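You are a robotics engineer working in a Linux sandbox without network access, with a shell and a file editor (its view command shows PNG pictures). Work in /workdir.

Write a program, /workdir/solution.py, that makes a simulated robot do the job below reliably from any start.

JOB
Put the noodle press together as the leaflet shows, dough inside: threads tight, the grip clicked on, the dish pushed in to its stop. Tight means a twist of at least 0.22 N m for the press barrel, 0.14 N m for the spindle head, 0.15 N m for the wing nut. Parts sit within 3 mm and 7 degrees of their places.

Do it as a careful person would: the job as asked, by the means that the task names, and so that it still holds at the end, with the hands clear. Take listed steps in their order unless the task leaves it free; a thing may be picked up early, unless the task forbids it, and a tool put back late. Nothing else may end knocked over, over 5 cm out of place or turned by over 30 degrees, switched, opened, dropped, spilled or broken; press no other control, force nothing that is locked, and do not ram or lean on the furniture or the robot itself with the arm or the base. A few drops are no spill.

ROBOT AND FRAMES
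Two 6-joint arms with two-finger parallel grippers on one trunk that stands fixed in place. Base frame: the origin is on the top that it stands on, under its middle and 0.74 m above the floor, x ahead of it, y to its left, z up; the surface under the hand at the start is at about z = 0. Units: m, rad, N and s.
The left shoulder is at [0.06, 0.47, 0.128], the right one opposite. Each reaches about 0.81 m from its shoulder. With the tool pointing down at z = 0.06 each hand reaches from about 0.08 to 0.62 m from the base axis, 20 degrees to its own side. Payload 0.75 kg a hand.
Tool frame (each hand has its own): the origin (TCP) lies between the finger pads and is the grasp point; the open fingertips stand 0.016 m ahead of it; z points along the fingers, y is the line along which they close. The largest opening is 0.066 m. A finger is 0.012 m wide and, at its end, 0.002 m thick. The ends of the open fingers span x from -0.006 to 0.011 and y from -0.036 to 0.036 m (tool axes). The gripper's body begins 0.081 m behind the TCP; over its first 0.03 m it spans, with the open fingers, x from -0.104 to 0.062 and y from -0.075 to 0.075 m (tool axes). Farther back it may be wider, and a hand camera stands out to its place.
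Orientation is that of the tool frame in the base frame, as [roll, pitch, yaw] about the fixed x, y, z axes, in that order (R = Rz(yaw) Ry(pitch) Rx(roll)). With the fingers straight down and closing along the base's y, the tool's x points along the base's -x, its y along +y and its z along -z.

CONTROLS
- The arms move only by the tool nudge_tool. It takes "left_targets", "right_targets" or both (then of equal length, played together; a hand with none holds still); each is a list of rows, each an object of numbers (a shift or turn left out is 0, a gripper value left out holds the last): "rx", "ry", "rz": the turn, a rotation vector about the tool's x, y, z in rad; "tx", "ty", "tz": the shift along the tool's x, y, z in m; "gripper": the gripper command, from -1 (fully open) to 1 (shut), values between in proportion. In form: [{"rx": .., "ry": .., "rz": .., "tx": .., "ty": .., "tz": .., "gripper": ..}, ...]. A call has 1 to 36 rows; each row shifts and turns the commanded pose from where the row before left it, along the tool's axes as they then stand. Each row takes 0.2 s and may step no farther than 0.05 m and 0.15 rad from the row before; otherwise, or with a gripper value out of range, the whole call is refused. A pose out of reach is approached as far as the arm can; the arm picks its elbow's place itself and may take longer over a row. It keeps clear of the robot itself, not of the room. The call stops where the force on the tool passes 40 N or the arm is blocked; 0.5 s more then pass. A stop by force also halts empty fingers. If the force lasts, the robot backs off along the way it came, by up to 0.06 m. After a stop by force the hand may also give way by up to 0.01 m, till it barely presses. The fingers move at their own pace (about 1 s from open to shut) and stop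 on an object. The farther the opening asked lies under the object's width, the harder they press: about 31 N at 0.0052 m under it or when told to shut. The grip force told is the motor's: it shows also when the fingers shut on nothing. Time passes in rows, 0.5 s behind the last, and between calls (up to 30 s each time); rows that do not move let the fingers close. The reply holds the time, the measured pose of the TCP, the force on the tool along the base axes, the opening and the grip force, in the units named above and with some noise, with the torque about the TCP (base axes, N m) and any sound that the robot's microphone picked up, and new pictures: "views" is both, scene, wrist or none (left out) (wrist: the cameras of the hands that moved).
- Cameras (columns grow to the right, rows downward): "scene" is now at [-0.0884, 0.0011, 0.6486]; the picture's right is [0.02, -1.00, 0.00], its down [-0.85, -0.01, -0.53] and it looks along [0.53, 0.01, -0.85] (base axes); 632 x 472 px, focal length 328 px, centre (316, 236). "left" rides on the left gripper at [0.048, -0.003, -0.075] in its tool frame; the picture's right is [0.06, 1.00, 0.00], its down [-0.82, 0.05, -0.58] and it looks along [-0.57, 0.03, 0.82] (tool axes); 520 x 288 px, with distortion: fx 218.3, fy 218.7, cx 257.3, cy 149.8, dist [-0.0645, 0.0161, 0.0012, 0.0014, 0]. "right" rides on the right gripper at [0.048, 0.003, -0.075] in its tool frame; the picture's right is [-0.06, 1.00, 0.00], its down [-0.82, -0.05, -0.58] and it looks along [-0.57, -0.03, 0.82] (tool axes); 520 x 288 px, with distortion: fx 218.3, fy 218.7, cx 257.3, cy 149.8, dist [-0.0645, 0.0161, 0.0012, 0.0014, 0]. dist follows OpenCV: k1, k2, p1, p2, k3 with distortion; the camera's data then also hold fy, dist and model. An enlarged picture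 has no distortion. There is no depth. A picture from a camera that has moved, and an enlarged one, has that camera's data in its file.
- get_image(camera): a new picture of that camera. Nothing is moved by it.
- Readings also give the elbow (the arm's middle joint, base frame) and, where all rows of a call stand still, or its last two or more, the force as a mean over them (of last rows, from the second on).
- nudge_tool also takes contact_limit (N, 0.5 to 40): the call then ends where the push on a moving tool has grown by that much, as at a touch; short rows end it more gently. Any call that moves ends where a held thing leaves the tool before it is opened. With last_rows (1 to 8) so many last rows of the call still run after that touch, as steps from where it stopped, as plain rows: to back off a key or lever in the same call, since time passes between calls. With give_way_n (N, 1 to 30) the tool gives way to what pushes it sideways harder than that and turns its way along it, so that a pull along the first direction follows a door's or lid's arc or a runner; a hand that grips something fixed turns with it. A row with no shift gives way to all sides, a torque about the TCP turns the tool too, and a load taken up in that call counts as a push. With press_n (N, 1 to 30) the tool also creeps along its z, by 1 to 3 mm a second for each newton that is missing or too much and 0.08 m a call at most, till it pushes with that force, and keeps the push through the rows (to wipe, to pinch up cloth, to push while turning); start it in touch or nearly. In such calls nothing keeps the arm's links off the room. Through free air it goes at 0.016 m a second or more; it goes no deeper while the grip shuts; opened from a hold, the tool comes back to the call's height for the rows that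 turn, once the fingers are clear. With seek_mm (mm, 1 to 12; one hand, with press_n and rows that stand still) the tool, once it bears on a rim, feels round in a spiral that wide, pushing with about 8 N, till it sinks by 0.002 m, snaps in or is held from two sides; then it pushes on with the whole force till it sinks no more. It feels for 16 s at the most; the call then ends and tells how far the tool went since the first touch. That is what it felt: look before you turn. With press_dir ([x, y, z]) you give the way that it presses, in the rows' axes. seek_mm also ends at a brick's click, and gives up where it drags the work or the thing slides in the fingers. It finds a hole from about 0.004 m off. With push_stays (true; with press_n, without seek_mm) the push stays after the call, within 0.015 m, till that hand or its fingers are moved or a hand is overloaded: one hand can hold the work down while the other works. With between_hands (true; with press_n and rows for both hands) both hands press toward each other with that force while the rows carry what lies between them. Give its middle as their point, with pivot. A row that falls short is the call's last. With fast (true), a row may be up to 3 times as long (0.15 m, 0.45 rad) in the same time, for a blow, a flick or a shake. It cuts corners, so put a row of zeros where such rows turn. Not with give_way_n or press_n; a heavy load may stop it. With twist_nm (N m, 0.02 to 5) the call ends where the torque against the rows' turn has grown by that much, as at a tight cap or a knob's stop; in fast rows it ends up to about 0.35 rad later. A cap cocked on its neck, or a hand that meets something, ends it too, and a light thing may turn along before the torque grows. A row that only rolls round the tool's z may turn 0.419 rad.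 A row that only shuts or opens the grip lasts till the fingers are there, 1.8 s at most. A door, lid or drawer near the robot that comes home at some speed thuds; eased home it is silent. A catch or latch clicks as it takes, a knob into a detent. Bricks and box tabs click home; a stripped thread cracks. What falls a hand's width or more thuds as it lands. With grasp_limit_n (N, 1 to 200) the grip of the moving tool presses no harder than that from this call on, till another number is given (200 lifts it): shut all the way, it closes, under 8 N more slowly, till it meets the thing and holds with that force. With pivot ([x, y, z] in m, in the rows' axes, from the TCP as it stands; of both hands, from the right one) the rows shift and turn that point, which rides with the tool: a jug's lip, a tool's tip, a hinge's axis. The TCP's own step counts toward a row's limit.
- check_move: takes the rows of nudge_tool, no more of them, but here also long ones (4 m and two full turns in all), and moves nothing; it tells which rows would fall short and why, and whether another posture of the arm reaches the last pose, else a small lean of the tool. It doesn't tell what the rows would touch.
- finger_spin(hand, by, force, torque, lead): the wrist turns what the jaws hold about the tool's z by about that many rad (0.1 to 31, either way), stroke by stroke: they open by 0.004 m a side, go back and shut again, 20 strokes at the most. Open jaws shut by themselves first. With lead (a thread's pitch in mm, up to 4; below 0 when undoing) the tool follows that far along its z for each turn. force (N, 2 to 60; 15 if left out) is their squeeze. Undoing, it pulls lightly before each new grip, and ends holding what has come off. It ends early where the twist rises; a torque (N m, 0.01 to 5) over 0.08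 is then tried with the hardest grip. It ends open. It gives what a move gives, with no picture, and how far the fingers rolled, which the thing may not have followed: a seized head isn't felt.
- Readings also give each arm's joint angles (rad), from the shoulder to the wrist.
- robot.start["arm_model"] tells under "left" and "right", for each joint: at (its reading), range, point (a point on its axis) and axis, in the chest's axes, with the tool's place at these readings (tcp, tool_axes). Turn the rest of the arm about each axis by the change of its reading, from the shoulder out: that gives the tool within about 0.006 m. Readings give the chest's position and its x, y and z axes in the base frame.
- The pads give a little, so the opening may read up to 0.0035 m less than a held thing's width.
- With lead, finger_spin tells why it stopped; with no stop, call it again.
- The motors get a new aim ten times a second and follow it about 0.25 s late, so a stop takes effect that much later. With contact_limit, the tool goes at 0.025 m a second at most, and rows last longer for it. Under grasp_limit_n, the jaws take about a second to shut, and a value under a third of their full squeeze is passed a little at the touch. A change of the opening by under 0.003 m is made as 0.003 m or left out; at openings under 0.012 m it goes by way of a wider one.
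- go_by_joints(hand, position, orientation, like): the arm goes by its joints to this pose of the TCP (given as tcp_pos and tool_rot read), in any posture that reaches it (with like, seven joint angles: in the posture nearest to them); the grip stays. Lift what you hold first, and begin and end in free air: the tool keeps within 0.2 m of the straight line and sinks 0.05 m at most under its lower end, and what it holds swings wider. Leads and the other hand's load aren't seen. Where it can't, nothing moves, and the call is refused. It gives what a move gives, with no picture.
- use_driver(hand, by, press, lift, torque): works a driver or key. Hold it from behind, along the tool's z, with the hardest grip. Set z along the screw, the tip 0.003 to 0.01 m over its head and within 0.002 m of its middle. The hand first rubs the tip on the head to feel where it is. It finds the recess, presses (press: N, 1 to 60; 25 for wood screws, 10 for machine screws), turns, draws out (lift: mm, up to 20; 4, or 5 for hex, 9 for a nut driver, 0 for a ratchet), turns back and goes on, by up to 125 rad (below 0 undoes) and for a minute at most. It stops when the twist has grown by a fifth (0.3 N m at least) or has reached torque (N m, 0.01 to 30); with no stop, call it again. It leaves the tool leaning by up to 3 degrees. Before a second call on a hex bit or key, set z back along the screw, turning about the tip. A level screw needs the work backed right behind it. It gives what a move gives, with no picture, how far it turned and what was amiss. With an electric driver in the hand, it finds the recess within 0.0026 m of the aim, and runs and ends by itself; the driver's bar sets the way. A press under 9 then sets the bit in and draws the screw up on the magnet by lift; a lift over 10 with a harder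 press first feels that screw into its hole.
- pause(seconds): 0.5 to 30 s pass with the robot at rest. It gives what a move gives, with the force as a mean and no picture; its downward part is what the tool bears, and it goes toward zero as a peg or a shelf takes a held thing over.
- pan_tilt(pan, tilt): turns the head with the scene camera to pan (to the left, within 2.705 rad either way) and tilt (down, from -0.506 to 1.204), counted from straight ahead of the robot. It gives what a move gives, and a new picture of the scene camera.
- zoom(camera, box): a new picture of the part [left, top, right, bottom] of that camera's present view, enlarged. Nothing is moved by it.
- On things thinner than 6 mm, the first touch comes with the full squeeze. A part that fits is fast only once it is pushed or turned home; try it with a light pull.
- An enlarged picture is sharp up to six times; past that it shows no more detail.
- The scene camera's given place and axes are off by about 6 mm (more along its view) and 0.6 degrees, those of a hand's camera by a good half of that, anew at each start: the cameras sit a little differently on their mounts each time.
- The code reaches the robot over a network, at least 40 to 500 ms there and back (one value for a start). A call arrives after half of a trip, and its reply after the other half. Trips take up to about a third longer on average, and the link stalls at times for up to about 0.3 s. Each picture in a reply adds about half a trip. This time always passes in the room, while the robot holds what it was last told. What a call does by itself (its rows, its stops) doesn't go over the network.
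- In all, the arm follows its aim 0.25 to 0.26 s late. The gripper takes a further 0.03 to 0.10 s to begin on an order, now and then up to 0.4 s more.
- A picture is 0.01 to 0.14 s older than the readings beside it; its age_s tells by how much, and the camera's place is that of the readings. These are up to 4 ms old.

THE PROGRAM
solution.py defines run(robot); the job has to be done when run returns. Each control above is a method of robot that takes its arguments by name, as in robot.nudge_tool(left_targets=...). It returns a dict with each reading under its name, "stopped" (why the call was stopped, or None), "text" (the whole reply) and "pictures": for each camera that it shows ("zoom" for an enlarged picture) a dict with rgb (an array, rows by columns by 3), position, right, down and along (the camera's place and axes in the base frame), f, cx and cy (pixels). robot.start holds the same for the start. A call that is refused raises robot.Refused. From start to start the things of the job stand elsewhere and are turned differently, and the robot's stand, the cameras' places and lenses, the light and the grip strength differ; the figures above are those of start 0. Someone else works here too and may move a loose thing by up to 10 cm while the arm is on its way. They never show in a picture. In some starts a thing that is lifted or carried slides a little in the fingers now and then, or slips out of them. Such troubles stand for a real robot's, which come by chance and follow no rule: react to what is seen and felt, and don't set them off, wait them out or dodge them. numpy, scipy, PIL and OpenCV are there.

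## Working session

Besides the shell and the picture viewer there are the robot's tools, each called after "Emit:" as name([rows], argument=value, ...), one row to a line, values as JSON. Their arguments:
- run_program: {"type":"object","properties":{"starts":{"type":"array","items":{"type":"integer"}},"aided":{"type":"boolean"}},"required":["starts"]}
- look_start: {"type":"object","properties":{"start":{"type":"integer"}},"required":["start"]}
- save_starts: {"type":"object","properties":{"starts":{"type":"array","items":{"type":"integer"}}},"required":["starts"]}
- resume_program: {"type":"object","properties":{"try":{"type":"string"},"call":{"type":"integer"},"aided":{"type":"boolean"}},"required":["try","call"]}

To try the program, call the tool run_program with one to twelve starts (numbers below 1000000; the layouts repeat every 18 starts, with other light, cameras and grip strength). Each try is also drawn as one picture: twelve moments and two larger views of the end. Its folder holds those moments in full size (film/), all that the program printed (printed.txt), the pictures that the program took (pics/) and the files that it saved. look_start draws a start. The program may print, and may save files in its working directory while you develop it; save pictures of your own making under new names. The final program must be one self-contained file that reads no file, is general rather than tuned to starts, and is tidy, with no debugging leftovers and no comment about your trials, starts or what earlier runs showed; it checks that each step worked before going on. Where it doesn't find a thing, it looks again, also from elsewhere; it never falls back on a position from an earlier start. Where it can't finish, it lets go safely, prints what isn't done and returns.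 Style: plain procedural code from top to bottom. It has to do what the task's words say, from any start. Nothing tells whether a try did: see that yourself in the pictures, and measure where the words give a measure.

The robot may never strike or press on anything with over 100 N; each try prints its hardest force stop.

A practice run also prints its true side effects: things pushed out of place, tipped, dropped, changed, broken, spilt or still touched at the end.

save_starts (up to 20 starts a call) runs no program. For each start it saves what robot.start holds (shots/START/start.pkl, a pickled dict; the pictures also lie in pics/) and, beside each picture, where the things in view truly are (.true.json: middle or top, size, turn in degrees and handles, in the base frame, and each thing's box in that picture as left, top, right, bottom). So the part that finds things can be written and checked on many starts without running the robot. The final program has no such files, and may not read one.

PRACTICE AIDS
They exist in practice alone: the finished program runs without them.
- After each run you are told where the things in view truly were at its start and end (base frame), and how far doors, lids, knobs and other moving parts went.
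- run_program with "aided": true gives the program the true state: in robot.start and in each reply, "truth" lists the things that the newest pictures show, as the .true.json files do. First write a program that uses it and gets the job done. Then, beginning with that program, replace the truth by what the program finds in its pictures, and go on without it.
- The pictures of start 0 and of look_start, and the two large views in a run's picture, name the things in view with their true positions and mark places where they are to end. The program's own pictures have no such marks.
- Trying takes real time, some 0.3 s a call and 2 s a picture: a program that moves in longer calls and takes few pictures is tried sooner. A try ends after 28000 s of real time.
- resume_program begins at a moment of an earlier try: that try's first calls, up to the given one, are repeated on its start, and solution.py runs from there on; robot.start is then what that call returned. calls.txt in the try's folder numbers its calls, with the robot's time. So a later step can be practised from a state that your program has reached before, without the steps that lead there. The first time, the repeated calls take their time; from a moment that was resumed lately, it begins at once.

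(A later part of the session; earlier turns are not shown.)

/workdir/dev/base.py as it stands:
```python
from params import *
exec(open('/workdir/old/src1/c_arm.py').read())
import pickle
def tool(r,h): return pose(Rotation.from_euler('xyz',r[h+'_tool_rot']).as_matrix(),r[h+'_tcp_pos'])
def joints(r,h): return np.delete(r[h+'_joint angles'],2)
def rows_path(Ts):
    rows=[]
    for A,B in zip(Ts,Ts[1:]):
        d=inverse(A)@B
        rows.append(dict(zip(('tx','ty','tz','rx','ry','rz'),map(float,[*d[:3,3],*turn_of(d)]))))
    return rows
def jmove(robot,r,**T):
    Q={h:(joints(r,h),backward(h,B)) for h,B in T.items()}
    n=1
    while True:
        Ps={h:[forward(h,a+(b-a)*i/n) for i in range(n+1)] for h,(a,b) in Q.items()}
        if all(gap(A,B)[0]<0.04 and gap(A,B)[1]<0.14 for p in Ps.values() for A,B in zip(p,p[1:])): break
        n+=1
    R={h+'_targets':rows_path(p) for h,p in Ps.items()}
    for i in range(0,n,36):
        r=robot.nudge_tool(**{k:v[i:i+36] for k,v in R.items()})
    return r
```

```bash
cd /workdir && cat src/a_head.py src/b_shape.py src/c_arm.py
```

```text
"""Assembles the noodle press with two arms, guided by 3D models fitted to the pictures."""
import cv2
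import numpy as np
from scipy.spatial import ConvexHull
from scipy.spatial.transform import Rotation

cv2.setNumThreads(1)
MM = 0.001
DEG = np.pi / 180
UP = np.array([0.0, 0.0, 1.0])
RANDOM = np.random.default_rng(0)


# ---------------------------------------------------------------- poses

def turn(vector):
    return cv2.Rodrigues(np.asarray(vector, float))[0]


def turn_of(matrix):
    return Rotation.from_matrix(matrix[:3, :3]).as_rotvec()


def pose(matrix=np.eye(3), place=(0, 0, 0)):
    out = np.zeros((4, 4))
    out[:3, :3], out[:3, 3], out[3, 3] = matrix[:3, :3], place, 1
    return out


def shift(x=0.0, y=0.0, z=0.0):
    return pose(place=(x, y, z))


def about_x(angle):
    return pose(turn([angle, 0, 0]))


def about_y(angle):
    return pose(turn([0, angle, 0]))


def about_z(angle):
    return pose(turn([0, 0, angle]))


def nudged(twist):
    """The pose for a small shift and turn, given as six numbers."""
    return pose(turn(twist[3:]), twist[:3])


def inverse(frame):
    return pose(frame[:3, :3].T, -frame[:3, :3].T @ frame[:3, 3])


def carry(frame, points):
    return np.asarray(points, float) @ frame[:3, :3].T + frame[:3, 3]


def unit(vector):
    return vector / (np.linalg.norm(vector, axis=-1, keepdims=True) + 1e-12)


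def angle_between(a, b):
    return float(np.arccos(np.clip(unit(a) @ unit(b), -1, 1)))


def aligning(a, b):
    """The smallest turn that takes direction a to direction b."""
    return pose(turn(unit(np.cross(a, b)) * angle_between(a, b)))


def yaw_of(frame):
    return float(np.arctan2(frame[1, 0], frame[0, 0]))


def wrap(angle, period=2 * np.pi):
    return (angle + period / 2) % period - period / 2


def gap(a, b):
    """Distance and angle between two poses."""
    return float(np.linalg.norm(a[:3, 3] - b[:3, 3])), float(np.linalg.norm(turn_of(inverse(a) @ b)))


# ---------------------------------------------------------------- shapes, in mm

def circle(radius, z, x=0.0, y=0.0):
    angles = np.linspace(0, 2 * np.pi, 40 if radius > 14 else 20, endpoint=False)
    radius = radius * (1.002 if radius > 14 else 1.008)
    return np.c_[x + radius * np.cos(angles), y + radius * np.sin(angles), np.full(len(angles), z)]


def lathe(*profile, x=0.0):
    return np.vstack([circle(radius, z, x) for radius, z in profile])


def box(x0, x1, y0, y1, z0, z1):
    return np.array([(x, y, z) for x in (x0, x1) for y in (y0, y1) for z in (z0, z1)], float)


def rounded(corners, z):
    """Outline round four corners (x, y, radius), counterclockwise from the +x +y one."""
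    return np.array([(x + r * np.cos(a), y + r * np.sin(a), z) for k, (x, y, r) in enumerate(corners)
                     for a in (k + np.linspace(0, 1, 6)) * np.pi / 2])


def oblong(half_x, half_y, radius, z):
    x, y = half_x - radius, half_y - radius
    return rounded([(x, y, radius), (-x, y, radius), (-x, -y, radius), (x, -y, radius)], z)


def square(half, z):
    return np.array([(half, half, z), (-half, half, z), (-half, -half, z), (half, -half, z)])


def model(solids, marks=()):
    """Edges and convex hulls of (material, points) solids; marks are (outline, facing) on flat faces."""
    edges, hulls = [], []
    for index, (material, points) in enumerate(solids):
        points = points * MM
        hull = ConvexHull(points)
        normals = hull.equations[:, :3]
        for face, neighbours in enumerate(hull.neighbors):
            for corner, other in enumerate(neighbours):
                bend = normals[face] @ normals[other]
                if other > face and bend < 0.9999:
                    a, b = np.delete(hull.simplices[face], corner)
                    edges.append([*points[a], *points[b], *normals[face], *normals[other], bend < 0.6, index])
        middle = (points.min(0) + points.max(0)) / 2
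        hulls.append({"planes": np.unique(hull.equations.round(6), axis=0), "middle": middle, "points": points,
                      "radius": np.linalg.norm(points - middle, axis=1).max(), "material": material})
    for points, facing in marks:
        for a, b in zip(points * MM, np.roll(points, 1, 0) * MM):
            edges.append([*a, *b, 0, 0, facing, 0, 0, facing, True, -1])
    points = np.vstack([hull["points"] for hull in hulls])
    middle = (points.min(0) + points.max(0)) / 2
    return {"edges": np.array(edges), "hulls": hulls, "points": points, "middle": middle,
            "radius": np.linalg.norm(points - middle, axis=1).max()}



def finger_section(x0, x1, y0, y1, z, side):
    return np.array([(x, side * y, z) for x in (x0, x1) for y in (y0, y1)])


def finger(side):
    """A finger with its pad at y = 0; only the outline of its tip is used for fitting."""
    tip, neck = finger_section(-2.2, 7.5, 0.1, 1.3, 16, side), finger_section(-10.7, 14.2, 2.1, 14.2, -15, side)
    root = finger_section(-24, 25, 4, 28, -50, side)
    shape = model([("black", np.vstack([tip, neck])), ("black", np.vstack([neck, root]))])
    shape["edges"] = shape["edges"][shape["edges"][:, [2, 5]].max(1) > 0]
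    return shape


CRANK_PLAN = [(60, 1.2, 8), (-6, 5.8, 5.8), (-6, -5.8, 5.8), (60, -1.2, 8)]
WING = [(6.9, 1.9), (13.2, 4.2), (19.9, 14.1), (18.9, 21), (11, 20.9), (5.3, 11.9)]
SHAPES = {
    "leaflet": model([("grey", np.array([(x + back, y, z) for x, z in ((0, 4), (150, 264)) for y in (-210, 210)
                                         for back in (0, 1)]))]),
    "beige": model([("beige", np.vstack([oblong(115, 140, 6, z) for z in (0, 8)]))]),
    "blue": model([("blue", np.vstack([oblong(115, 140, 6, z) for z in (0, 8)])),
                   ("wood", box(-87.5, -52.5, 45.9, 54, 8, 16)), ("wood", box(-87.5, -52.5, 80.9, 88.8, 8, 16))]),
    "stand": model([("teal", box(-55.8, 100.4, -65.6, 65.6, 0, 8.5)), ("teal", box(-32, 32, -49.9, 49.9, 35.7, 44.7)),
                    ("teal", box(-32, 32, 40.2, 49.9, 8.5, 35.7)), ("teal", box(-32, 32, -49.9, -40.2, 8.5, 35.7)),
                    ("teal", box(-45.4, -39.4, -39.7, 39.7, 8.5, 18.1)), ("grey", lathe((24.5, 44.7), (24.5, 56)))],
                   [(circle(20.1, 56), 1)]),
    "dish": model([("grey", np.vstack([oblong(60.9, 29.5, 7.7, 0), oblong(65.2, 34.2, 12, 5.7),
                                       oblong(68.2, 37.2, 15, 20)]))], [(oblong(65.4, 34.4, 12.2, 20), 1)]),
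    "head": model([("brass", lathe((28.9, 6.1), (28.9, 22.4), (26.2, 24.3))), ("red", lathe((20.5, 0), (20.5, 5.2))),
                   ("brass", lathe((11, 24.3), (11, 29.5))), ("grey", lathe((5.7, 29.5), (5.7, 51.2))),
                   ("grey", lathe((11, 51.2), (11, 54.4))), ("grey", lathe((5.2, 54.4), (5.2, 66))),
                   ("grey", lathe((2.8, 66), (2.8, 82)))], [(circle(26.3, 6.1), -1)]),
    "dough": model([("grey", lathe((18.7, 0), (20.3, 2.1), (20.3, 35.9), (18.7, 38)))]),
    "barrel": model([("grey", lathe((28.9, 0), (28.9, 21.4))), ("grey", lathe((25.1, 21.4), (25.1, 74), (24.7, 75)))],
                    [(circle(21.5, 75), 1), (circle(26.4, 0), -1)]),
    "die": model([("brass", lathe((24.1, 3.7), (24.1, 10))), ("brass", lathe((19, 0), (19, 3.7)))]),
    "crank": model([("teal", np.vstack([rounded(CRANK_PLAN, z) for z in (0, 14.6)])),
                    ("grey", lathe((3.8, 14.6), (3.8, 32.5), (2.8, 34), x=57.2))],
                   [(square(4.4, 14.6), 1), (square(4.4, 0), -1)]),
    "grip": model([("wood", lathe((10.5, 0), (10.5, 21))),
                   ("wood", lathe((10.5, 21), (11.9, 26.1), (10.9, 31.1), (6.5, 34)))], [(circle(5.3, 0), -1)]),
    "nut": model([("brass", lathe((8.4, 0), (8.4, 13)))]
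                 + [("brass", np.array([(side * x, y, z) for x, z in WING for y in (-1.6, 1.6)])) for side in (1, -1)],
                 [(circle(3.2, 13), 1), (circle(4.2, 0), -1)]),
}
FINGERS = {side: finger(side) for side in (1, -1)}

# ---------------------------------------------------------------- the arms' geometry

SIDE = {"left": 1, "right": -1}
DOWN = about_y(np.pi)
UPPER_ARM, CRANKED, FOREARM, HAND = 0.3059, 0.1974, 0.3, 0.2
JOINT_RANGE = np.array([[-3.05, 3.05], [-1.81, 1.22], [0.03, 3.1], [-3.05, 3.05], [-1.83, 2.19], [-3.05, 3.05]])


def shoulder(hand):
    return np.array([0.06, 0.47 * SIDE[hand], 0.128])


def links_of(hand, joints):
    """The frames of the six joints, each turning about its z, and of the tool."""
    way, flat = -SIDE[hand], about_x(-np.pi / 2)
    waist = shift(*shoulder(hand)) @ about_z(way * joints[0])
    upper = waist @ about_y(joints[1] + CRANKED)
    elbow = upper @ shift(z=UPPER_ARM) @ about_y(joints[2] - CRANKED)
    forearm = elbow @ shift(z=FOREARM) @ about_z(way * joints[3])
    wrist = forearm @ about_y(joints[4])
    spin = wrist @ about_z(way * joints[5])
    flip = DOWN if way < 0 else np.eye(4)
    return [waist @ flip, upper @ flat, elbow @ flat, forearm @ flip, wrist @ flat, spin @ flip, spin @ shift(z=HAND)]


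def forward(hand, joints):
    return links_of(hand, joints)[-1]


def backward(hand, tool):
    """Joint angles for a tool pose, with the wrist bent down; None where it is too far."""
    way = -SIDE[hand]
    x, y, z = tool[:3, 3] - HAND * tool[:3, 2] - shoulder(hand)
    span = np.sqrt(x * x + y * y + z * z)
    if not 0.05 < span < UPPER_ARM + FOREARM:
        return None
    inner = np.arccos((UPPER_ARM ** 2 + span ** 2 - FOREARM ** 2) / (2 * UPPER_ARM * span))
    elbow = np.arccos((span ** 2 - UPPER_ARM ** 2 - FOREARM ** 2) / (2 * UPPER_ARM * FOREARM))
    heading, lift = np.arctan2(y, x), np.arctan2(np.hypot(x, y), z) - inner
    m = (about_z(heading) @ about_y(lift + elbow))[:3, :3].T @ tool[:3, :3]
    return np.array([way * heading, lift - CRANKED, elbow + CRANKED, way * np.arctan2(m[1, 2], m[0, 2]),
                     np.arccos(np.clip(m[2, 2], -1, 1)), way * np.arctan2(m[2, 1], -m[2, 0])])
```

```bash
cd /workdir && cat src/d_fit.py src/e_belief.py
```

```text
# ---------------------------------------------------------------- fitting models to pictures

def make_view(picture):
    axes = np.c_[picture["right"], picture["down"], picture["along"]]
    frame = pose(Rotation.from_matrix(axes).as_matrix(), picture["position"])
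    tones = cv2.GaussianBlur(np.sqrt(picture["rgb"].astype(np.float32) + 6), (0, 0), 0.8)
    tones = np.dstack([tones.mean(2), tones[..., 0] - tones[..., 1], tones[..., 2] - tones[..., 1]])
    return {"pose": frame, "f": picture["f"], "centre": np.array([picture["cx"], picture["cy"]]) - 0.5,
            "rgb": picture["rgb"], "tones": tones, "size": np.array(tones.shape[1::-1]), "responses": {}}


def project(view, points):
    local = carry(inverse(view["pose"]), points)
    return view["centre"] + view["f"] * local[..., :2] / np.maximum(local[..., 2:], 1e-3)


def on_plane(view, pixels, z):
    pixels = np.asarray(pixels, float)
    rays = np.concatenate([(pixels - view["centre"]) / view["f"], np.ones_like(pixels[..., :1])], -1)
    rays = rays @ view["pose"][:3, :3].T
    return view["pose"][:3, 3] + rays * (z - view["pose"][2, 3]) / np.minimum(rays[..., 2:], -1e-3)


def middle_of(body):
    return carry(body["pose"], body["model"]["middle"])


def hidden(eye, points, body, own=None):
    """Which points the body hides from the eye; own tells the hull that each point lies on."""
    back = inverse(body["pose"])
    eye, points = carry(back, eye), carry(back, points)
    rays = points - eye
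    lengths = np.linalg.norm(rays, axis=1)
    out = np.zeros(len(points), bool)

    def passing(ball):
        reach = np.clip(rays @ (ball["middle"] - eye) / lengths ** 2, 0, 1)
        return np.linalg.norm(eye + rays * reach[:, None] - ball["middle"], axis=1) < ball["radius"]

    if not passing(body["model"]).any():
        return out
    for index, hull in enumerate(body["model"]["hulls"]):
        near = np.flatnonzero(passing(hull) & ~out & (own != index))
        if len(near):
            normals, offsets = hull["planes"][:, :3], hull["planes"][:, 3] + body.get("skin", 0.15 * MM)
            rate = rays[near] @ normals.T
            cross = -(normals @ eye + offsets) / np.where(np.abs(rate) < 1e-12, 1e-12, rate)
            enter = np.where(rate < 0, cross, 0).max(1)
            leave = np.where(rate >= 0, cross, 1).min(1)
            out[near] = enter < np.minimum(leave, 1)
    return out


def outline(view, body, others=(), spacing=5.0):
    """Points on the body's visible edges, with their pixels and the edges' normals in the picture."""
    edges = body["model"]["edges"]
    eye = carry(inverse(body["pose"]), view["pose"][:3, 3])
    sight = eye - edges[:, :3]
    first, second = (sight * edges[:, 6:9]).sum(1) > 0, (sight * edges[:, 9:12]).sum(1) > 0
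    edges = edges[(first != second) | (first & (edges[:, 12] > 0))]
    start, run = edges[:, :3], edges[:, 3:6] - edges[:, :3]
    sight = start + run / 2 - eye
    lengths = view["f"] * np.linalg.norm(np.cross(run, sight), axis=1) / (sight ** 2).sum(1)
    ends = np.cumsum(np.minimum(lengths, 2000))
    along = np.arange(spacing / 2, ends[-1:].sum(), spacing)
    index = np.searchsorted(ends, along)
    share = 1 - (ends[index] - along) / np.minimum(lengths[index], 2000)
    points = carry(body["pose"], start[index] + run[index] * share[:, None])
    pixels = project(view, points)
    keep = np.flatnonzero(((pixels > 3) & (pixels < view["size"] - 4)).all(1))
    keep = keep[~hidden(view["pose"][:3, 3], points[keep], body, edges[index[keep], 13])]
    for other in others:
        if other is not body and len(keep):
            keep = keep[~hidden(view["pose"][:3, 3], points[keep], other)]
    points, pixels, index = points[keep], pixels[keep], index[keep]
    tangents = unit(project(view, points + 1e-4 * unit(run[index]) @ body["pose"][:3, :3].T) - pixels)
    return points, pixels, tangents[:, ::-1] * [1, -1]


def edges_across(view, pixels, normals, reach):
    """The strongest few edges on each normal: their offsets in pixels and strengths from 0 to 1."""
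    steps = np.arange(-reach - 4, reach + 5, dtype=np.float32)
    lines = pixels[:, None] + steps[None, :, None] * normals[:, None]
    tangents = (normals[:, ::-1] * [1, -1])[:, None]
    profile = sum(cv2.remap(view["tones"], (lines + side * tangents).astype(np.float32), None, cv2.INTER_LINEAR,
                            borderMode=cv2.BORDER_REPLICATE) for side in (-2, 0, 2)) / 3
    slope = np.linalg.norm(profile[:, 2:] - profile[:, :-2], axis=2)
    left, mid, right = slope[:, 2:-4], slope[:, 3:-3], slope[:, 4:-2]
    sharp = mid - 0.7 * np.minimum(slope[:, :-6], slope[:, 6:])
    strength = np.where((mid >= left) & (mid > right), sharp ** 2 / (sharp ** 2 + 0.35 ** 2), 0)
    offsets = steps[4:-4] + (left - right) / np.minimum(2 * (left - 2 * mid + right), -1e-6)
    best = np.argsort(-strength, axis=1)[:, :4]
    return np.take_along_axis(offsets, best, 1), np.take_along_axis(strength, best, 1)


def agreement(view, body, others=()):
    """The share of the body's visible edges that the picture shows, and their length in pixels."""
    _, pixels, normals = outline(view, body, others, 4.0)
    if len(pixels) < 6:
        return 0.0, 0.0
    offsets, strengths = edges_across(view, pixels, normals, 3)
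    return float((strengths * np.exp(-0.5 * (offsets / 1.2) ** 2)).max(1).mean()), len(pixels) * 4.0


def displaced(bodies, twists):
    """Copies of the bodies, each shifted and turned about its middle by its six numbers (base axes)."""
    return [{**body, "pose": shift(*middle_of(body)) @ nudged(twist) @ shift(*-middle_of(body)) @ body["pose"]}
            for body, twist in zip(bodies, twists.reshape(-1, 6))]


def edge_points(view, bodies, others, spacing):
    """The bodies' edge pixels, their normals, and how the pixels move with the bodies' twists."""
    pixels, normals, motions = [], [], []
    for index, body in enumerate(bodies):
        points, where, across = outline(view, body, [*bodies, *others], spacing)
        local = carry(inverse(view["pose"]), points)
        slopes = view["pose"][:3, :2].T - (local[:, :2] / local[:, 2:])[..., None] * view["pose"][:3, 2]
        slopes = slopes * view["f"] / local[:, 2, None, None]
        motion = np.zeros((len(points), 2, 6 * len(bodies)))
        motion[..., 6 * index:6 * index + 6] = np.dstack([slopes, np.cross((points - middle_of(body))[:, None], slopes)])
        pixels.append(where), normals.append(across), motions.append(motion)
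    return np.vstack(pixels), np.vstack(normals), np.vstack(motions)


def responses(view, cell):
    """For eight directions, how well an edge of that direction suits each cell of the picture."""
    if cell not in view["responses"]:
        tones = cv2.resize(view["tones"], None, fx=1 / cell, fy=1 / cell, interpolation=cv2.INTER_AREA)
        dx, dy = cv2.Sobel(tones, -1, 1, 0) / 4, cv2.Sobel(tones, -1, 0, 1) / 4
        xx, xy, yy = (dx * dx).sum(2), (dx * dy).sum(2), (dy * dy).sum(2)
        maps = [np.maximum((xx - yy) * np.cos(a) + 2 * xy * np.sin(a), 0) ** 2 / (xx + yy + 1e-6) / (xx + yy + 0.25)
                for a in np.arange(8) * np.pi / 4]
        maps = np.array([cv2.GaussianBlur(cv2.dilate(m.astype(np.float32), np.ones((3, 3))), (0, 0), 0.9) for m in maps])
        view["responses"][cell] = np.pad(maps - 0.5 * maps.mean(0), ((0, 0), (1, 1), (1, 1)))
    return view["responses"][cell]


def guesses(view, bodies, prior, others=(), count=2400):
    """Twists drawn from the prior that lay the bodies' edges best on the picture's: (score, twists), best first."""
    pixels, normals, motions = edge_points(view, bodies, others, 6.0)
    keep = RANDOM.permutation(len(pixels))[:140]
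    root = np.linalg.cholesky(prior)
    pixels, normals, modes = pixels[keep], normals[keep], motions[keep] @ root
    sway = np.sqrt((modes ** 2).sum() / max(2 * len(keep), 1))
    if sway < 2.5:
        return [(0.0, np.zeros(len(prior)))]
    cell = 1 if sway < 7 else 2 if sway < 25 else 3
    maps = responses(view, cell)
    directions = np.round(np.arctan2(normals[:, 1], normals[:, 0]) / np.pi * 8).astype(int) % 8
    draws = np.vstack([np.zeros(len(prior)), 1.2 * RANDOM.standard_normal((count, len(prior)))])
    for scatter in (0.3, 0.15, 0):
        moved = (modes.reshape(-1, len(prior)) @ draws.T).reshape(len(pixels), 2, -1)
        cells = ((pixels[..., None] + moved + 0.5) / cell + 1).astype(int)
        scores = maps[directions[:, None], cells[:, 1].clip(0, maps.shape[1] - 1),
                      cells[:, 0].clip(0, maps.shape[2] - 1)].mean(0)
        best = []
        for index in np.argsort(-scores)[:60]:
            if len(best) < 4 and all(np.abs(moved[..., index] - moved[..., k]).mean() > 2 * cell for k in best):
                best.append(index)
        if scatter:
            around = np.repeat(draws[best], count // 8, 0)
            draws = np.vstack([draws[best], around + scatter * RANDOM.standard_normal(around.shape)])
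    return [(float(scores[index]), root @ draws[index]) for index in best]


def fit(view, bodies, prior, twists, others=(), reaches=(8, 5, 3)):
    """From a guess on, finds the twists that lay the bodies' edges on the picture's, and their covariance."""
    root = np.linalg.cholesky(prior)
    moved, system = np.linalg.solve(root, twists), np.eye(len(prior))
    for reach in reaches:
        pixels, normals, motions = edge_points(view, displaced(bodies, root @ moved), others, 5.0)
        if len(pixels) < 6:
            break
        rows, step = (normals[..., None] * motions).sum(1) @ root, np.zeros(len(prior))
        offsets, strengths = edges_across(view, pixels, normals, reach)
        for width in np.geomspace(0.6 * reach, max(0.2 * reach, 0.7), 6):
            weights = strengths * np.exp(-0.5 * ((offsets - (rows @ step)[:, None]) / width) ** 2)
            total = weights.sum(1) + 1e-9
            trust = total / (total + 0.3) / (width ** 2 + 1.5)
            system = (rows.T * trust) @ rows + np.eye(len(prior))
            step = np.linalg.solve(system, rows.T @ (trust * (weights * offsets).sum(1) / total) - moved)
        moved = moved + step
    return root @ moved, root @ np.linalg.solve(system, root.T)


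# ---------------------------------------------------------------- what the robot believes
# One Kalman filter holds the errors of the three cameras and two arms, and the poses of all things.
# An arm's errors: joint offsets (6), base shift (3), a slack that changes with posture (6), camera mount (6).

SLOTS = {"scene": slice(0, 6), "left": slice(6, 27), "right": slice(27, 48),
         **{name: slice(48 + 6 * k, 54 + 6 * k) for k, name in enumerate(SHAPES)}}
SIZE = 48 + 6 * len(SHAPES)
errors, cov = np.zeros(SIZE), np.zeros((SIZE, SIZE))
link, arms, lenses, things = {}, {"left": {}, "right": {}}, {}, {}


def spread(shifts, turns):
    return np.r_[np.broadcast_to(shifts, 3) * MM, np.broadcast_to(turns, 3) * DEG]


def tool_of(reply, hand):
    return pose(Rotation.from_euler("xyz", reply[hand + "_tool_rot"]).as_matrix(), reply[hand + "_tcp_pos"])


def note_posture(hand, tool):
    joints = backward(hand, tool)
    joints = arms[hand]["joints"] if joints is None else joints
    change = np.linalg.norm(joints - arms[hand]["joints"])
    arms[hand]["joints"] = joints
    if change > 0.002:
        keep, slack = np.exp(-0.02 - change), np.arange(SIZE)[SLOTS[hand]][9:15]
        errors[slack] *= keep
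        cov[slack] *= keep
        cov[:, slack] *= keep
        cov[slack, slack] += (1 - keep ** 2) * spread(0.9, 0.25) ** 2


def call(control, **arguments):
    """Uses a control of the robot and takes note of the readings."""
    reply = getattr(link["robot"], control)(**arguments)
    for hand in SIDE:
        if hand + "_tcp_pos" in reply:
            note_posture(hand, tool_of(reply, hand))
            arms[hand]["width"] = reply[hand + "_width"]
    return reply


def begin(robot):
    link["robot"] = robot
    for camera, picture in robot.start["pictures"].items():
        view = make_view(picture)
        lenses[camera] = {key: view[key] for key in ("pose", "f", "centre", "size")}
    for hand in SIDE:
        tool = tool_of(robot.start, hand)
        arms[hand].update(joints=backward(hand, tool), lag=np.zeros(6), width=robot.start[hand + "_width"],
                          mount=inverse(tool) @ lenses[hand]["pose"])
    arm = np.r_[np.array([1, 0.5, 0.6, 2.8, 2.8, 2.8]) * DEG, np.array([9, 6, 3]) * MM,
                spread(0.9, 0.25), spread([2.5, 2, 4], 0.4)]
    cov[:48, :48] = np.diag(np.r_[spread([5, 5, 8], 0.6), arm, arm] ** 2)


def twist_slopes(frame):
    """Turns a twist in the frame's axes into one about the base's origin."""
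    axes = frame[:3, :3]
    return np.block([[axes, np.cross(frame[:3, 3], axes.T).T], [np.zeros((3, 3)), axes]])


def frame_of(name):
    """The true pose of a tool or a thing, and the twist that each error adds to it."""
    if name in SIDE:
        own, slopes = errors[SLOTS[name]], np.zeros((6, SIZE))
        links = [shift(*own[6:9]) @ frame for frame in links_of(name, arms[name]["joints"] + own[:6])]
        tool = links[6] @ nudged(own[9:15])
        axes = [np.r_[np.cross(frame[:3, 3], frame[:3, 2]), frame[:3, 2]] for frame in links[:6]]
        slopes[:, SLOTS[name]] = np.c_[np.transpose(axes), np.eye(6, 3), twist_slopes(tool), np.zeros((6, 6))]
        return tool, slopes
    parent, slopes = frame_of(things[name]["on"]) if things[name]["on"] else (np.eye(4), np.zeros((6, SIZE)))
    frame = parent @ things[name]["local"]
    slopes[:, SLOTS[name]] = twist_slopes(pose(parent, carry(frame, SHAPES[name]["middle"])))
    return frame, slopes


def pose_of(name):
    return frame_of(name)[0]


def camera_of(camera):
    if camera in SIDE:
        tool, slopes = frame_of(camera)
        frame = tool @ arms[camera]["mount"]
    else:
        frame, slopes = lenses[camera]["pose"], np.zeros((6, SIZE))
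    mount = slice(SLOTS[camera].stop - 6, SLOTS[camera].stop)
    frame = frame @ nudged(errors[mount])
    slopes[:, mount] = twist_slopes(frame)
    return frame, slopes


def believe(name, frame, on, shifts, turns):
    """Takes the thing to be at this pose, riding on a hand, another thing or None, within mm and degrees."""
    things[name] = {"on": on, "local": inverse(pose_of(on)) @ frame if on else frame}
    cov[SLOTS[name]], cov[:, SLOTS[name]] = 0, 0
    doubt(name, shifts, turns)


def doubt(name, shifts, turns):
    cov[SLOTS[name], SLOTS[name]] += np.diag(spread(shifts, turns) ** 2)


def body_of(name):
    frame, slopes = frame_of(name)
    return {"name": name, "model": SHAPES[name], "pose": frame, "slopes": slopes}


def fingers_of(hand):
    tool, slopes = frame_of(hand)
    return [{"name": "finger", "model": FINGERS[side], "pose": tool @ shift(y=side * arms[hand]["width"] / 2),
             "slopes": slopes} for side in FINGERS]


def carrier_of(name):
    """The hand that carries the thing, or None."""
    on = things[name]["on"]
    return carrier_of(on) if on in things else on


def snapshot(camera, points=None):
    """A picture enlarged to the points, or of the whole view."""
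    lens = {**lenses[camera], "pose": camera_of(camera)[0]}
    middle, share = lens["size"] / 2, 1.0
    if points is not None:
        pixels = project(lens, points).clip(0, lens["size"])
        middle = (pixels.min(0) + pixels.max(0)) / 2
        share = np.clip(((np.ptp(pixels, axis=0) + 12) / lens["size"]).max(), 1 / 3.2 if camera in SIDE else 1 / 6, 1)
    half = lens["size"] * share / 2
    middle = middle.clip(half, lens["size"] - half)
    window = [int(round(value)) for value in (*(middle - half), *(middle + half))]
    view = make_view(call("zoom", camera=camera, box=window)["pictures"]["zoom"])
    if camera in SIDE:
        note_posture(camera, view["pose"] @ inverse(arms[camera]["mount"]))
    else:
        lenses[camera]["pose"] = view["pose"]
    return {**view, "camera": camera, "pose": camera_of(camera)[0]}


def occluders(view):
    return [body_of(name) for name in things] + (fingers_of(view["camera"]) if view["camera"] in SIDE else [])


def expectation(view, bodies):
    """How the bodies' twists before the camera follow the errors, and the covariance of those twists."""
    eye, own = camera_of(view["camera"])
    slopes, noise = [], np.zeros((6 * len(bodies),) * 2)
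    for k, body in enumerate(bodies):
        middle, radius = middle_of(body), body["model"]["radius"]
        slopes.append(twist_slopes(shift(*-middle)) @ (body["slopes"] - own))
        ray = middle - eye[:3, 3]
        blur = (0.3 if body["name"] in ("finger", "leaflet") else 0.12) * MM + 0.2 * np.linalg.norm(ray) / view["f"]
        noise[6 * k:6 * k + 3, 6 * k:6 * k + 3] = blur ** 2 * (np.eye(3) + np.outer(ray, ray) / (1.5 * radius) ** 2)
        noise[6 * k + 3:6 * k + 6, 6 * k + 3:6 * k + 6] = (blur / radius) ** 2 * np.eye(3)
    slopes = np.vstack(slopes)
    return slopes, slopes @ cov @ slopes.T + noise


def learn(slopes, prior, twists, posterior):
    gain = np.linalg.solve(prior, slopes @ cov).T
    change = gain @ twists
    cov[:] -= gain @ (prior - posterior) @ gain.T
    cov[:] = (cov + cov.T) / 2
    errors[:48] += change[:48]
    for name, thing in things.items():
        thing["local"] = displaced([{"model": SHAPES[name], "pose": thing["local"]}], change[SLOTS[name]])[0]["pose"]


def observe(view, bodies):
    """Fits the bodies to the picture and learns from those that it shows; returns their agreements by name."""
    view["pose"] = camera_of(view["camera"])[0]
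    others = occluders(view)
    bodies = [body for body in bodies if len(outline(view, body, [other for other in others
                                                                   if other["name"] != body["name"]], 8.0)[0]) > 7]
    if not bodies:
        return {}
    others = [other for other in others if all(other["name"] != body["name"] for body in bodies)]
    slopes, prior = expectation(view, bodies)
    results = []
    for _, guess in guesses(view, bodies, prior, others)[:3]:
        twists, posterior = fit(view, bodies, prior, guess, others)
        moved = displaced(bodies, twists)
        shares, lengths = np.transpose([agreement(view, body, [*moved, *others]) for body in moved])
        merit = shares @ lengths / max(lengths.sum(), 1) - 0.001 * twists @ np.linalg.solve(prior, twists)
        results.append((merit, shares, twists, posterior))
        if merit > 0.72:
            break
    _, shares, twists, posterior = max(results, key=lambda result: result[0])
    shown = shares > 0.45
    if not shown.any():
        return {}
    if not shown.all():
        bodies, rows = [body for body, good in zip(bodies, shown) if good], np.repeat(shown, 6)
        slopes, prior = slopes[rows], prior[np.ix_(rows, rows)]
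        twists, posterior = fit(view, bodies, prior, twists[rows], others, (5, 3))
    learn(slopes, prior, twists, posterior)
    return {body["name"]: share for body, share in zip(bodies, shares[shown])}


def look(camera, points=None):
    """Takes a picture and learns from all that it shows; returns the agreements of the things seen."""
    view, seen = snapshot(camera, points), {}
    if camera in SIDE:
        observe(view, fingers_of(camera))
        seen = observe(view, [body_of(name) for name in things if carrier_of(name) == camera])
    for name in things:
        if things[name]["on"] is None:
            doubt(name, [0.1, 0.1, 0], [0, 0, 0.05])
    return {**seen, **observe(view, [body_of(name) for name in things if carrier_of(name) is None])}


def points_of(name, margin=0.0):
    points = carry(pose_of(name), SHAPES[name]["points"])
    return points + margin * unit(points - points.mean(0))
```

```bash
cd /workdir && cat src/f_find.py dev/lib.py dev/testfind.py dev/quick.py
```

```text
# ---------------------------------------------------------------- finding things

# Colours as log(red / green) and log(blue / green), taken relative to the table top's.
COLOURS = {"table": (0.01, 0.01), "grey": (0.17, 0.04), "beige": (0.27, -0.21), "wood": (0.39, -0.28),
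           "brass": (0.41, -0.62), "teal": (-0.47, 0.28), "blue": (-0.29, 0.45), "red": (0.85, -0.1)}
MATERIALS = [*COLOURS, "black", "odd"]
CELL = 2 * MM
GRID = np.dstack([*np.meshgrid(np.arange(0.02, 0.73, CELL), np.arange(-0.7, 0.7, CELL), indexing="ij")])
# For each thing: its main colour, its width in the map (mm) and the ways that it can rest.
LYING = about_x(np.pi / 2)
LOOKS = {
    "leaflet": ("grey", 150, [np.eye(4)]),
    "beige": ("beige", 240, [np.eye(4)]),
    "blue": ("blue", 240, [np.eye(4)]),
    "stand": ("teal", 140, [np.eye(4)]),
    "dish": ("grey", 76, [np.eye(4)]),
    "head": ("brass", 56, [np.eye(4), LYING, about_x(113 * DEG)]),
    "barrel": ("grey", 62, [np.eye(4), about_x(94 * DEG), about_x(np.pi)]),
    "dough": ("grey", 44, [np.eye(4), about_x(16 * DEG), LYING]),
    "die": ("brass", 46, [np.eye(4), about_x(14 * DEG)]),
    "crank": ("teal", 44, [about_x(roll * DEG) for roll in (0, 28, -28, 90, -90)] + [about_y(-18 * DEG) @ about_x(np.pi)]),
    "grip": ("wood", 26, [np.eye(4), about_x(87 * DEG), about_x(112 * DEG), about_x(65 * DEG), about_x(np.pi)]),
    "nut": ("brass", 24, [np.eye(4)] + [LYING @ about_z(roll * DEG) for roll in (0, 19, -19)]),
}
ROUND = ("head", "barrel", "dough", "die", "grip")
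FLAT = ("leaflet", "beige", "blue", "stand")


def logs_of(view):
    logs = np.log(cv2.GaussianBlur(view["rgb"].astype(np.float32), (0, 0), 0.8) + 4)
    return np.dstack([logs[..., 0] - logs[..., 1], logs[..., 2] - logs[..., 1], logs[..., 1]])


def palette_of(views):
    """The materials' colours and brightness in this light; the table is the greenest third of the pictures."""
    logs = np.vstack([logs_of(view)[::3, ::3].reshape(-1, 3) for view in views])
    green = -logs[:, :2].max(1)
    palette = np.c_[list(COLOURS.values()), np.zeros(len(COLOURS))] + np.median(logs[green > np.percentile(green, 65)], 0)
    nearest = np.linalg.norm(logs[:, None, :2] - palette[:, :2], axis=2).argmin(1)
    for board in map(MATERIALS.index, ("beige", "blue")):
        if (nearest == board).sum() > 200:
            palette[board] = np.median(logs[nearest == board], 0)
    return palette.astype(np.float32)


def materials_in(view):
    if "materials" not in view:
        logs, palette = logs_of(view), lenses[view["camera"]]["palette"]
        distances = np.array([np.hypot(logs[..., 0] - red, logs[..., 1] - blue) for red, blue, _ in palette])
        found, off = distances.argmin(0).astype(np.uint8), distances.min(0)
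        light = logs[..., 2] - palette[found, 2]
        table, grey, beige, blue = (found == MATERIALS.index(name) for name in ("table", "grey", "beige", "blue"))
        found[table & (off > 0.08) | blue & (off > 0.12) | beige & ((off > 0.07) | (np.abs(light) > 0.25))] = MATERIALS.index("odd")
        found[(table | grey) & (light < -0.85)] = MATERIALS.index("black")
        view["materials"] = found
    return view["materials"]


def silhouette(view, bodies):
    """Where the bodies lie in the picture; the boards themselves count as background."""
    mask = np.zeros(view["size"][::-1], np.uint8)
    for body in bodies:
        for hull in body["model"]["hulls"]:
            if hull["material"] not in ("beige", "blue") or len(bodies) == 1:
                corners = project(view, carry(body["pose"], hull["points"])).clip(-5000, 5000)
                cv2.fillConvexPoly(mask, cv2.convexHull(corners.round().astype(np.int32)), 1)
    return mask


def likeness(view, name):
    """1 where the picture has the thing's colour and 0.5 on other foreground, unless a known thing is there."""
    view["pose"] = camera_of(view["camera"])[0]
    worth = [1 if material == LOOKS[name][0] else 0 if material in ("table", "beige", "blue", "black") or name in FLAT
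             else 0.5 for material in MATERIALS]
    known = silhouette(view, [body_of(other) for other in things if other != name] * 2)
    return np.float32(worth)[materials_in(view)] * (cv2.dilate(known, np.ones((7, 7))) == 0)


def from_above(views, masks, height):
    """The pictures' masks drawn into one map of the plane at this height."""
    points = np.dstack([GRID, np.full(GRID.shape[:2], height)])
    return np.max([cv2.remap(mask.astype(np.float32), project(view, points).astype(np.float32), None, cv2.INTER_LINEAR)
                   for view, mask in zip(views, masks)], 0)


def likely_spots(views, name):
    """The places on the table that look most like the thing, best first."""
    height = 0 if name in FLAT else 15 * MM
    mask = from_above(views, [likeness(view, name) for view in views], height) * link["table"]
    if name == "leaflet":
        strips = cv2.blur(mask, (210, 12))
        row = np.argmax(strips.max(1) > 0.5)
        return [np.r_[GRID[row, np.argmax(strips[min(row + 6, len(mask) - 1)])] + [SHAPES[name]["middle"][0], 0], 0]]
    size, spots = round(LOOKS[name][1] * MM / CELL), []
    density = cv2.blur(cv2.blur(mask, (size, size)), (size // 2, size // 2))
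    while len(spots) < 4 and density.max() > 0.1:
        row, column = np.unravel_index(density.argmax(), density.shape)
        spots.append(np.r_[GRID[row, column], height])
        cv2.circle(density, (int(column), int(row)), size, 0, -1)
    return spots


def floor_under(points):
    """The height of the table, a board, its bars or the stand's plate under each point."""
    heights = np.zeros(len(points))
    for name, count in (("beige", 1), ("blue", 3), ("stand", 1)):
        if name in things and not carrier_of(name):
            local = carry(inverse(pose_of(name)), points)[:, :2]
            for hull in SHAPES[name]["hulls"][:count]:
                low, high = hull["points"].min(0), hull["points"].max(0)
                heights = np.maximum(heights, ((local > low[:2]) & (local < high[:2])).all(1) * high[2])
    return heights


def resting(name, frame):
    """The pose lowered or raised till the thing rests on what lies under it."""
    if name in FLAT:
        return shift(*frame[:2, 3]) @ about_z(yaw_of(frame))
    points = carry(frame, SHAPES[name]["points"])
    return shift(z=(floor_under(points) - points[:, 2]).max()) @ frame


def colour_match(view, body):
    """How well the thing's colour fills the body's silhouette and ends at its outline."""
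    like, inside = likeness(view, body["name"]), silhouette(view, [body])
    around = cv2.dilate(inside, np.ones((25, 25))) > inside
    return like[inside > 0].sum() / max(inside.sum(), 1) - like[around].sum() / max(around.sum(), 1)


def rest_spread(name, frame):
    """How closely a resting pose is known (mm, degrees): loosely where the thing may lean on an edge."""
    if name in FLAT:
        return [6, 6, 0.3], [0.15, 0.15, 6]
    points = carry(frame, SHAPES[name]["points"])
    points = np.vstack([points.mean(0) + (points - points.mean(0)) * share for share in (0.4, 0.7, 1.1)])
    return ([4, 4, 3], [7, 7, 8]) if np.ptp(floor_under(points)) > MM else ([4, 4, 0.7], [1.5, 1.5, 8])


def best_rest(view, name, spot):
    """The resting pose near the spot that suits the picture best, and its merit."""
    shape, others = SHAPES[name], [body for body in occluders(view) if body["name"] not in (name, "beige", "blue")]
    core = np.average([hull["middle"] for hull in shape["hulls"]], 0, [hull["radius"] ** 3 for hull in shape["hulls"]])
    wander = np.diag(spread([np.clip(shape["radius"] / MM / 5, 5, 14)] * 2 + [0.1], 0.1) ** 2)
    found = []
    for rest in LOOKS[name][2]:
        tried, odds = [], -0.12 * (rest[2, 2] < -0.9 or name == "dough" and rest[2, 2] < 0.5)
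        headings = np.arange(0, 180 if name in ("beige", "dish") else 360, 5 if name in FLAT else 10)
        if name == "leaflet":
            headings = np.arange(-21, 22, 3)
        if name in ROUND and abs(rest[2, 2]) > 0.99:
            headings = [0]
        for heading in headings:
            frame = resting(name, shift(*spot) @ about_z(heading * DEG) @ rest @ shift(*-core))
            if name != "leaflet":
                now = carry(frame, core)
                frame = resting(name, shift(*on_plane(view, project(view, spot), now[2]) - now) @ frame)
            body = {"name": name, "model": shape, "pose": frame}
            score, twist = guesses(view, [body], wander, count=320)[0]
            tried.append((score + odds / 2, odds, displaced([body], twist)[0]))
        found += sorted(tried, key=lambda item: -item[0])[:4 if name in FLAT else 3]
    results = []
    for _, odds, body in sorted(found, key=lambda item: -item[0])[:8]:
        body["pose"] = resting(name, body["pose"])
        prior = np.diag(spread(*rest_spread(name, body["pose"])) ** 2)
        body = displaced([body], fit(view, [body], prior, np.zeros(6), others, (10, 8, 5, 3))[0])[0]
        results.append((agreement(view, body, others)[0] + 0.5 * colour_match(view, body) + odds, body["pose"]))
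    return max(results, key=lambda result: result[0])


def find(views, name):
    """Searches the views for the thing, enlarges the likely spots and takes the best fit into the belief."""
    things.pop(name, None)
    results = []
    for spot in likely_spots(views, name):
        reach = SHAPES[name]["radius"] + 20 * MM
        view = snapshot(views[0]["camera"], spot + reach * np.vstack([np.eye(3), -np.eye(3)]))
        results.append((*best_rest(view, name, spot), view))
        if results[-1][0] > 0.92:
            break
    merit, frame, view = max(results, key=lambda result: result[0], default=(0, None, None))
    if merit < 0.8:
        return False
    believe(name, resting(name, frame) if name in FLAT else frame, None, *rest_spread(name, frame))
    return name in observe(view, [body_of(name)])


def survey():
    """Pictures of the two halves of the table; the first ones also tell where the table and the napkin are."""
    views = [snapshot("scene", [[0.1, 0.02 * -side, 0], [0.7, 0.02 * -side, 0], [0.3, 0.62 * side, 0]]) for side in (1, -1)]
    if "table" not in link:
        lenses["scene"]["palette"] = palette_of(views)
        top, red = [np.uint8(from_above(views, [materials_in(view) == MATERIALS.index(material) for view in views],
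                                        15 * MM) > 0.5) for material in ("table", "red")]
        top = cv2.fillConvexPoly(0 * top, cv2.convexHull(cv2.findNonZero(cv2.erode(top, np.ones((9, 9))))), 1)
        _, patches, sizes, _ = cv2.connectedComponentsWithStats(cv2.dilate(red, np.ones((13, 13))))
        cloth = (patches > 0) & (sizes[patches, cv2.CC_STAT_AREA] > 2000)
        link["table"] = top * ~cloth * (np.linalg.norm(GRID, axis=2) > 0.08)
    return views
import sys,os,pickle,time,glob
os.environ['OMP_NUM_THREADS']='1'; os.environ['OPENBLAS_NUM_THREADS']='1'
sys.path.insert(0,'/workdir/dev')
for f in sorted(glob.glob('/workdir/src/?_*.py')): exec(compile(open(f).read(),f,'exec'))
np.set_printoptions(suppress=True,linewidth=200)
FULL={'stand':'noodle press stand','die':'noodle die','dough':'dough roll','crank':'crank','dish':'noodle dish','barrel':'press barrel','head':'spindle head','nut':'wing nut','grip':'crank grip','beige':'beige prep board','blue':'blue prep board'}
def draw(view,bodies,others=(),k=1.0):
    im=view['rgb'].astype(float); im=np.clip(np.sqrt(im/np.percentile(im,85))*190,0,255)
    if k!=1: im=cv2.warpAffine(im,np.array([[k,0,0],[0,k,0]],float),tuple(int(x) for x in view['size']*k),flags=cv2.INTER_CUBIC)
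    im=np.ascontiguousarray(np.clip(im,0,255).astype(np.uint8))
    for b in bodies:
        _,px,_=outline(view,b,[*bodies,*others],5/k)
        for u in px*k: cv2.circle(im,(int(u[0]*16),int(u[1]*16)),12,(255,0,255),-1,cv2.LINE_AA,4)
    return im
exec(open('/workdir/dev/lib.py').read())
from util import *
poses=pickle.load(open('/workdir/data/poses.pkl','rb')); cams=pickle.load(open('/workdir/data/cams.pkl','rb'))
class Fake:
    def __init__(s,d): s.d=d; s.start={**d['r'],'pictures':{'scene':d['scene'],'left':d['left2'],'right':d['right2']}}; s.n=0
    def zoom(s,camera,box):
        f=s.d['scene']; b=np.array(box,float); s.n+=1
        if b[2]-b[0]>450: return {'pictures':{'zoom':f}}
        c=((b[:2]+b[2:])/2-[f['cx'],f['cy']])/f['f']
        L=list(s.d['zoom'].values()) if b[2]-b[0]<170 else []
        off=lambda p:np.abs(c*p['f']+[p['cx'],p['cy']]-[316,236]).max()
        L=[p for p in L if off(p)<130] or s.d['over']
        return {'pictures':{'zoom':min(L,key=off)}}
_br=best_rest
def best_rest(v,n,sp):
    r=_br(v,n,sp); log.append('%.2f'%r[0]); return r
for s in map(int,sys.argv[1:]):
    d=load(s); things.clear(); link.clear(); errors[:]=0; cov[:]=0; R=Fake(d); begin(R); t=time.process_time()
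    V=survey(); out=[]
    for n in SHAPES:
        log=[]; ok=find(V,n); e=''
        if ok and n in FULL:
            T=cams[s]@poses[s,n][0]; F=pose_of(n); m=SHAPES[n]['middle']
            e='%.0f/%.0f'%(np.linalg.norm(carry(T,m)-carry(F,m))/MM,angle_between(T[:3,2],F[:3,2])/DEG)
            if n in('stand','crank','blue') and gap(T,F)[1]>0.2: e+='YAW'
        out.append(f"{n}:{','.join(log)}{'' if ok else ' FAIL'} {e}")
    print(s,'%.0fs'%(time.process_time()-t),R.n,' | '.join(out),flush=True)
    for v in V: v['pose']=camera_of('scene')[0]
    grid([draw(v,occluders(v)) for v in V],f'/tmp/f{s}.png',2)
from base import *
np.set_printoptions(suppress=True,linewidth=200)
CAL={'left':(np.array([-0.1,0.2,-0.7,0.4,1.7,-0.3])*DEG,np.array([2.3,1.1,-0.2])*MM),'right':(np.array([-1.5,-0.2,0.2,5.3,-1.2,-0.5])*DEG,np.array([-2.8,-6.1,3])*MM)}
class S: r=None; robot=None; truth={}
def call(name,**k):
    r=getattr(S.robot,name)(**k)
    if 'left_tcp_pos' in r: S.r=r
    for t in r.get('truth',[]): S.truth[t['name']]=t
    return r
def begin(robot):
    S.robot=robot; S.r=robot.start
    for t in robot.start.get('truth',[]): S.truth[t['name']]=t
    if 'left_tcp_pos' not in S.r: call('pause',seconds=0.5)
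def true(h):
    T=tool(S.r,h); q=backward(h,T)
    return shift(*CAL[h][1])@forward(h,q+CAL[h][0])
def toread(h,T): return forward(h,backward(h,shift(*-CAL[h][1])@T)-CAL[h][0])
def line(h,T,step=0.03,tries=1,tol=0.0006,**k):
    G=toread(h,T)
    for i in range(tries):
        A=tool(S.r,h); d,a=gap(A,G)
        if i and d<tol and a<0.01: break
        n=int(max(d/step,a/0.12))+1; w=turn_of(inverse(A)@G)
        Ts=[pose(A[:3,:3]@turn(w*j/n),A[:3,3]+(G[:3,3]-A[:3,3])*j/n) for j in range(n+1)]
        r=call('nudge_tool',**{h+'_targets':rows_path(Ts)},**k)
        if r['stopped']: print('stopped',r['stopped']); break
    return r
def jm(**T):
    S.r=jmove(S.robot,S.r,**{h:toread(h,t) for h,t in T.items()})
    if S.r['stopped']: print('stopped',S.r['stopped'])
def grip(h,g,**k): return call('nudge_tool',**{h+'_targets':[{'gripper':g}]},**k)
def opening(w): return float(np.clip(1-2*w/0.0659,-1,1))
def say(tag,h):
    r=S.r; T=true(h); print(tag,'t%.0f'%r['t'],(T[:3,3]/MM).round(1),'z',(T[:3,2]/DEG).round(1)[:2],'F',r[h+'_ft_force'],'M',r[h+'_wrist_torque'],'w',r[h+'_width'],r[h+'_finger_force'])
def zoom_at(cam,X,size,pic=None):
    pic=pic or call('get_image',camera=cam)['pictures'][cam]; v=make_view(pic); c=project(v,np.array(X)); hw=v['f']*size/np.linalg.norm(np.array(X)-v['pose'][:3,3]); hh=hw*v['size'][1]/v['size'][0]
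    c=np.clip(c,[hw,hh],v['size']-[hw,hh])
    return call('zoom',camera=cam,box=[int(c[0]-hw),int(c[1]-hh),int(c[0]+hw),int(c[1]+hh)])['pictures']['zoom']
def tr(n):
    t=S.truth[NAMES[n]]; print(n,t['centre'],t['yaw'],t['tilt'],t['foot_top_z']); return np.array(t['centre'])
```

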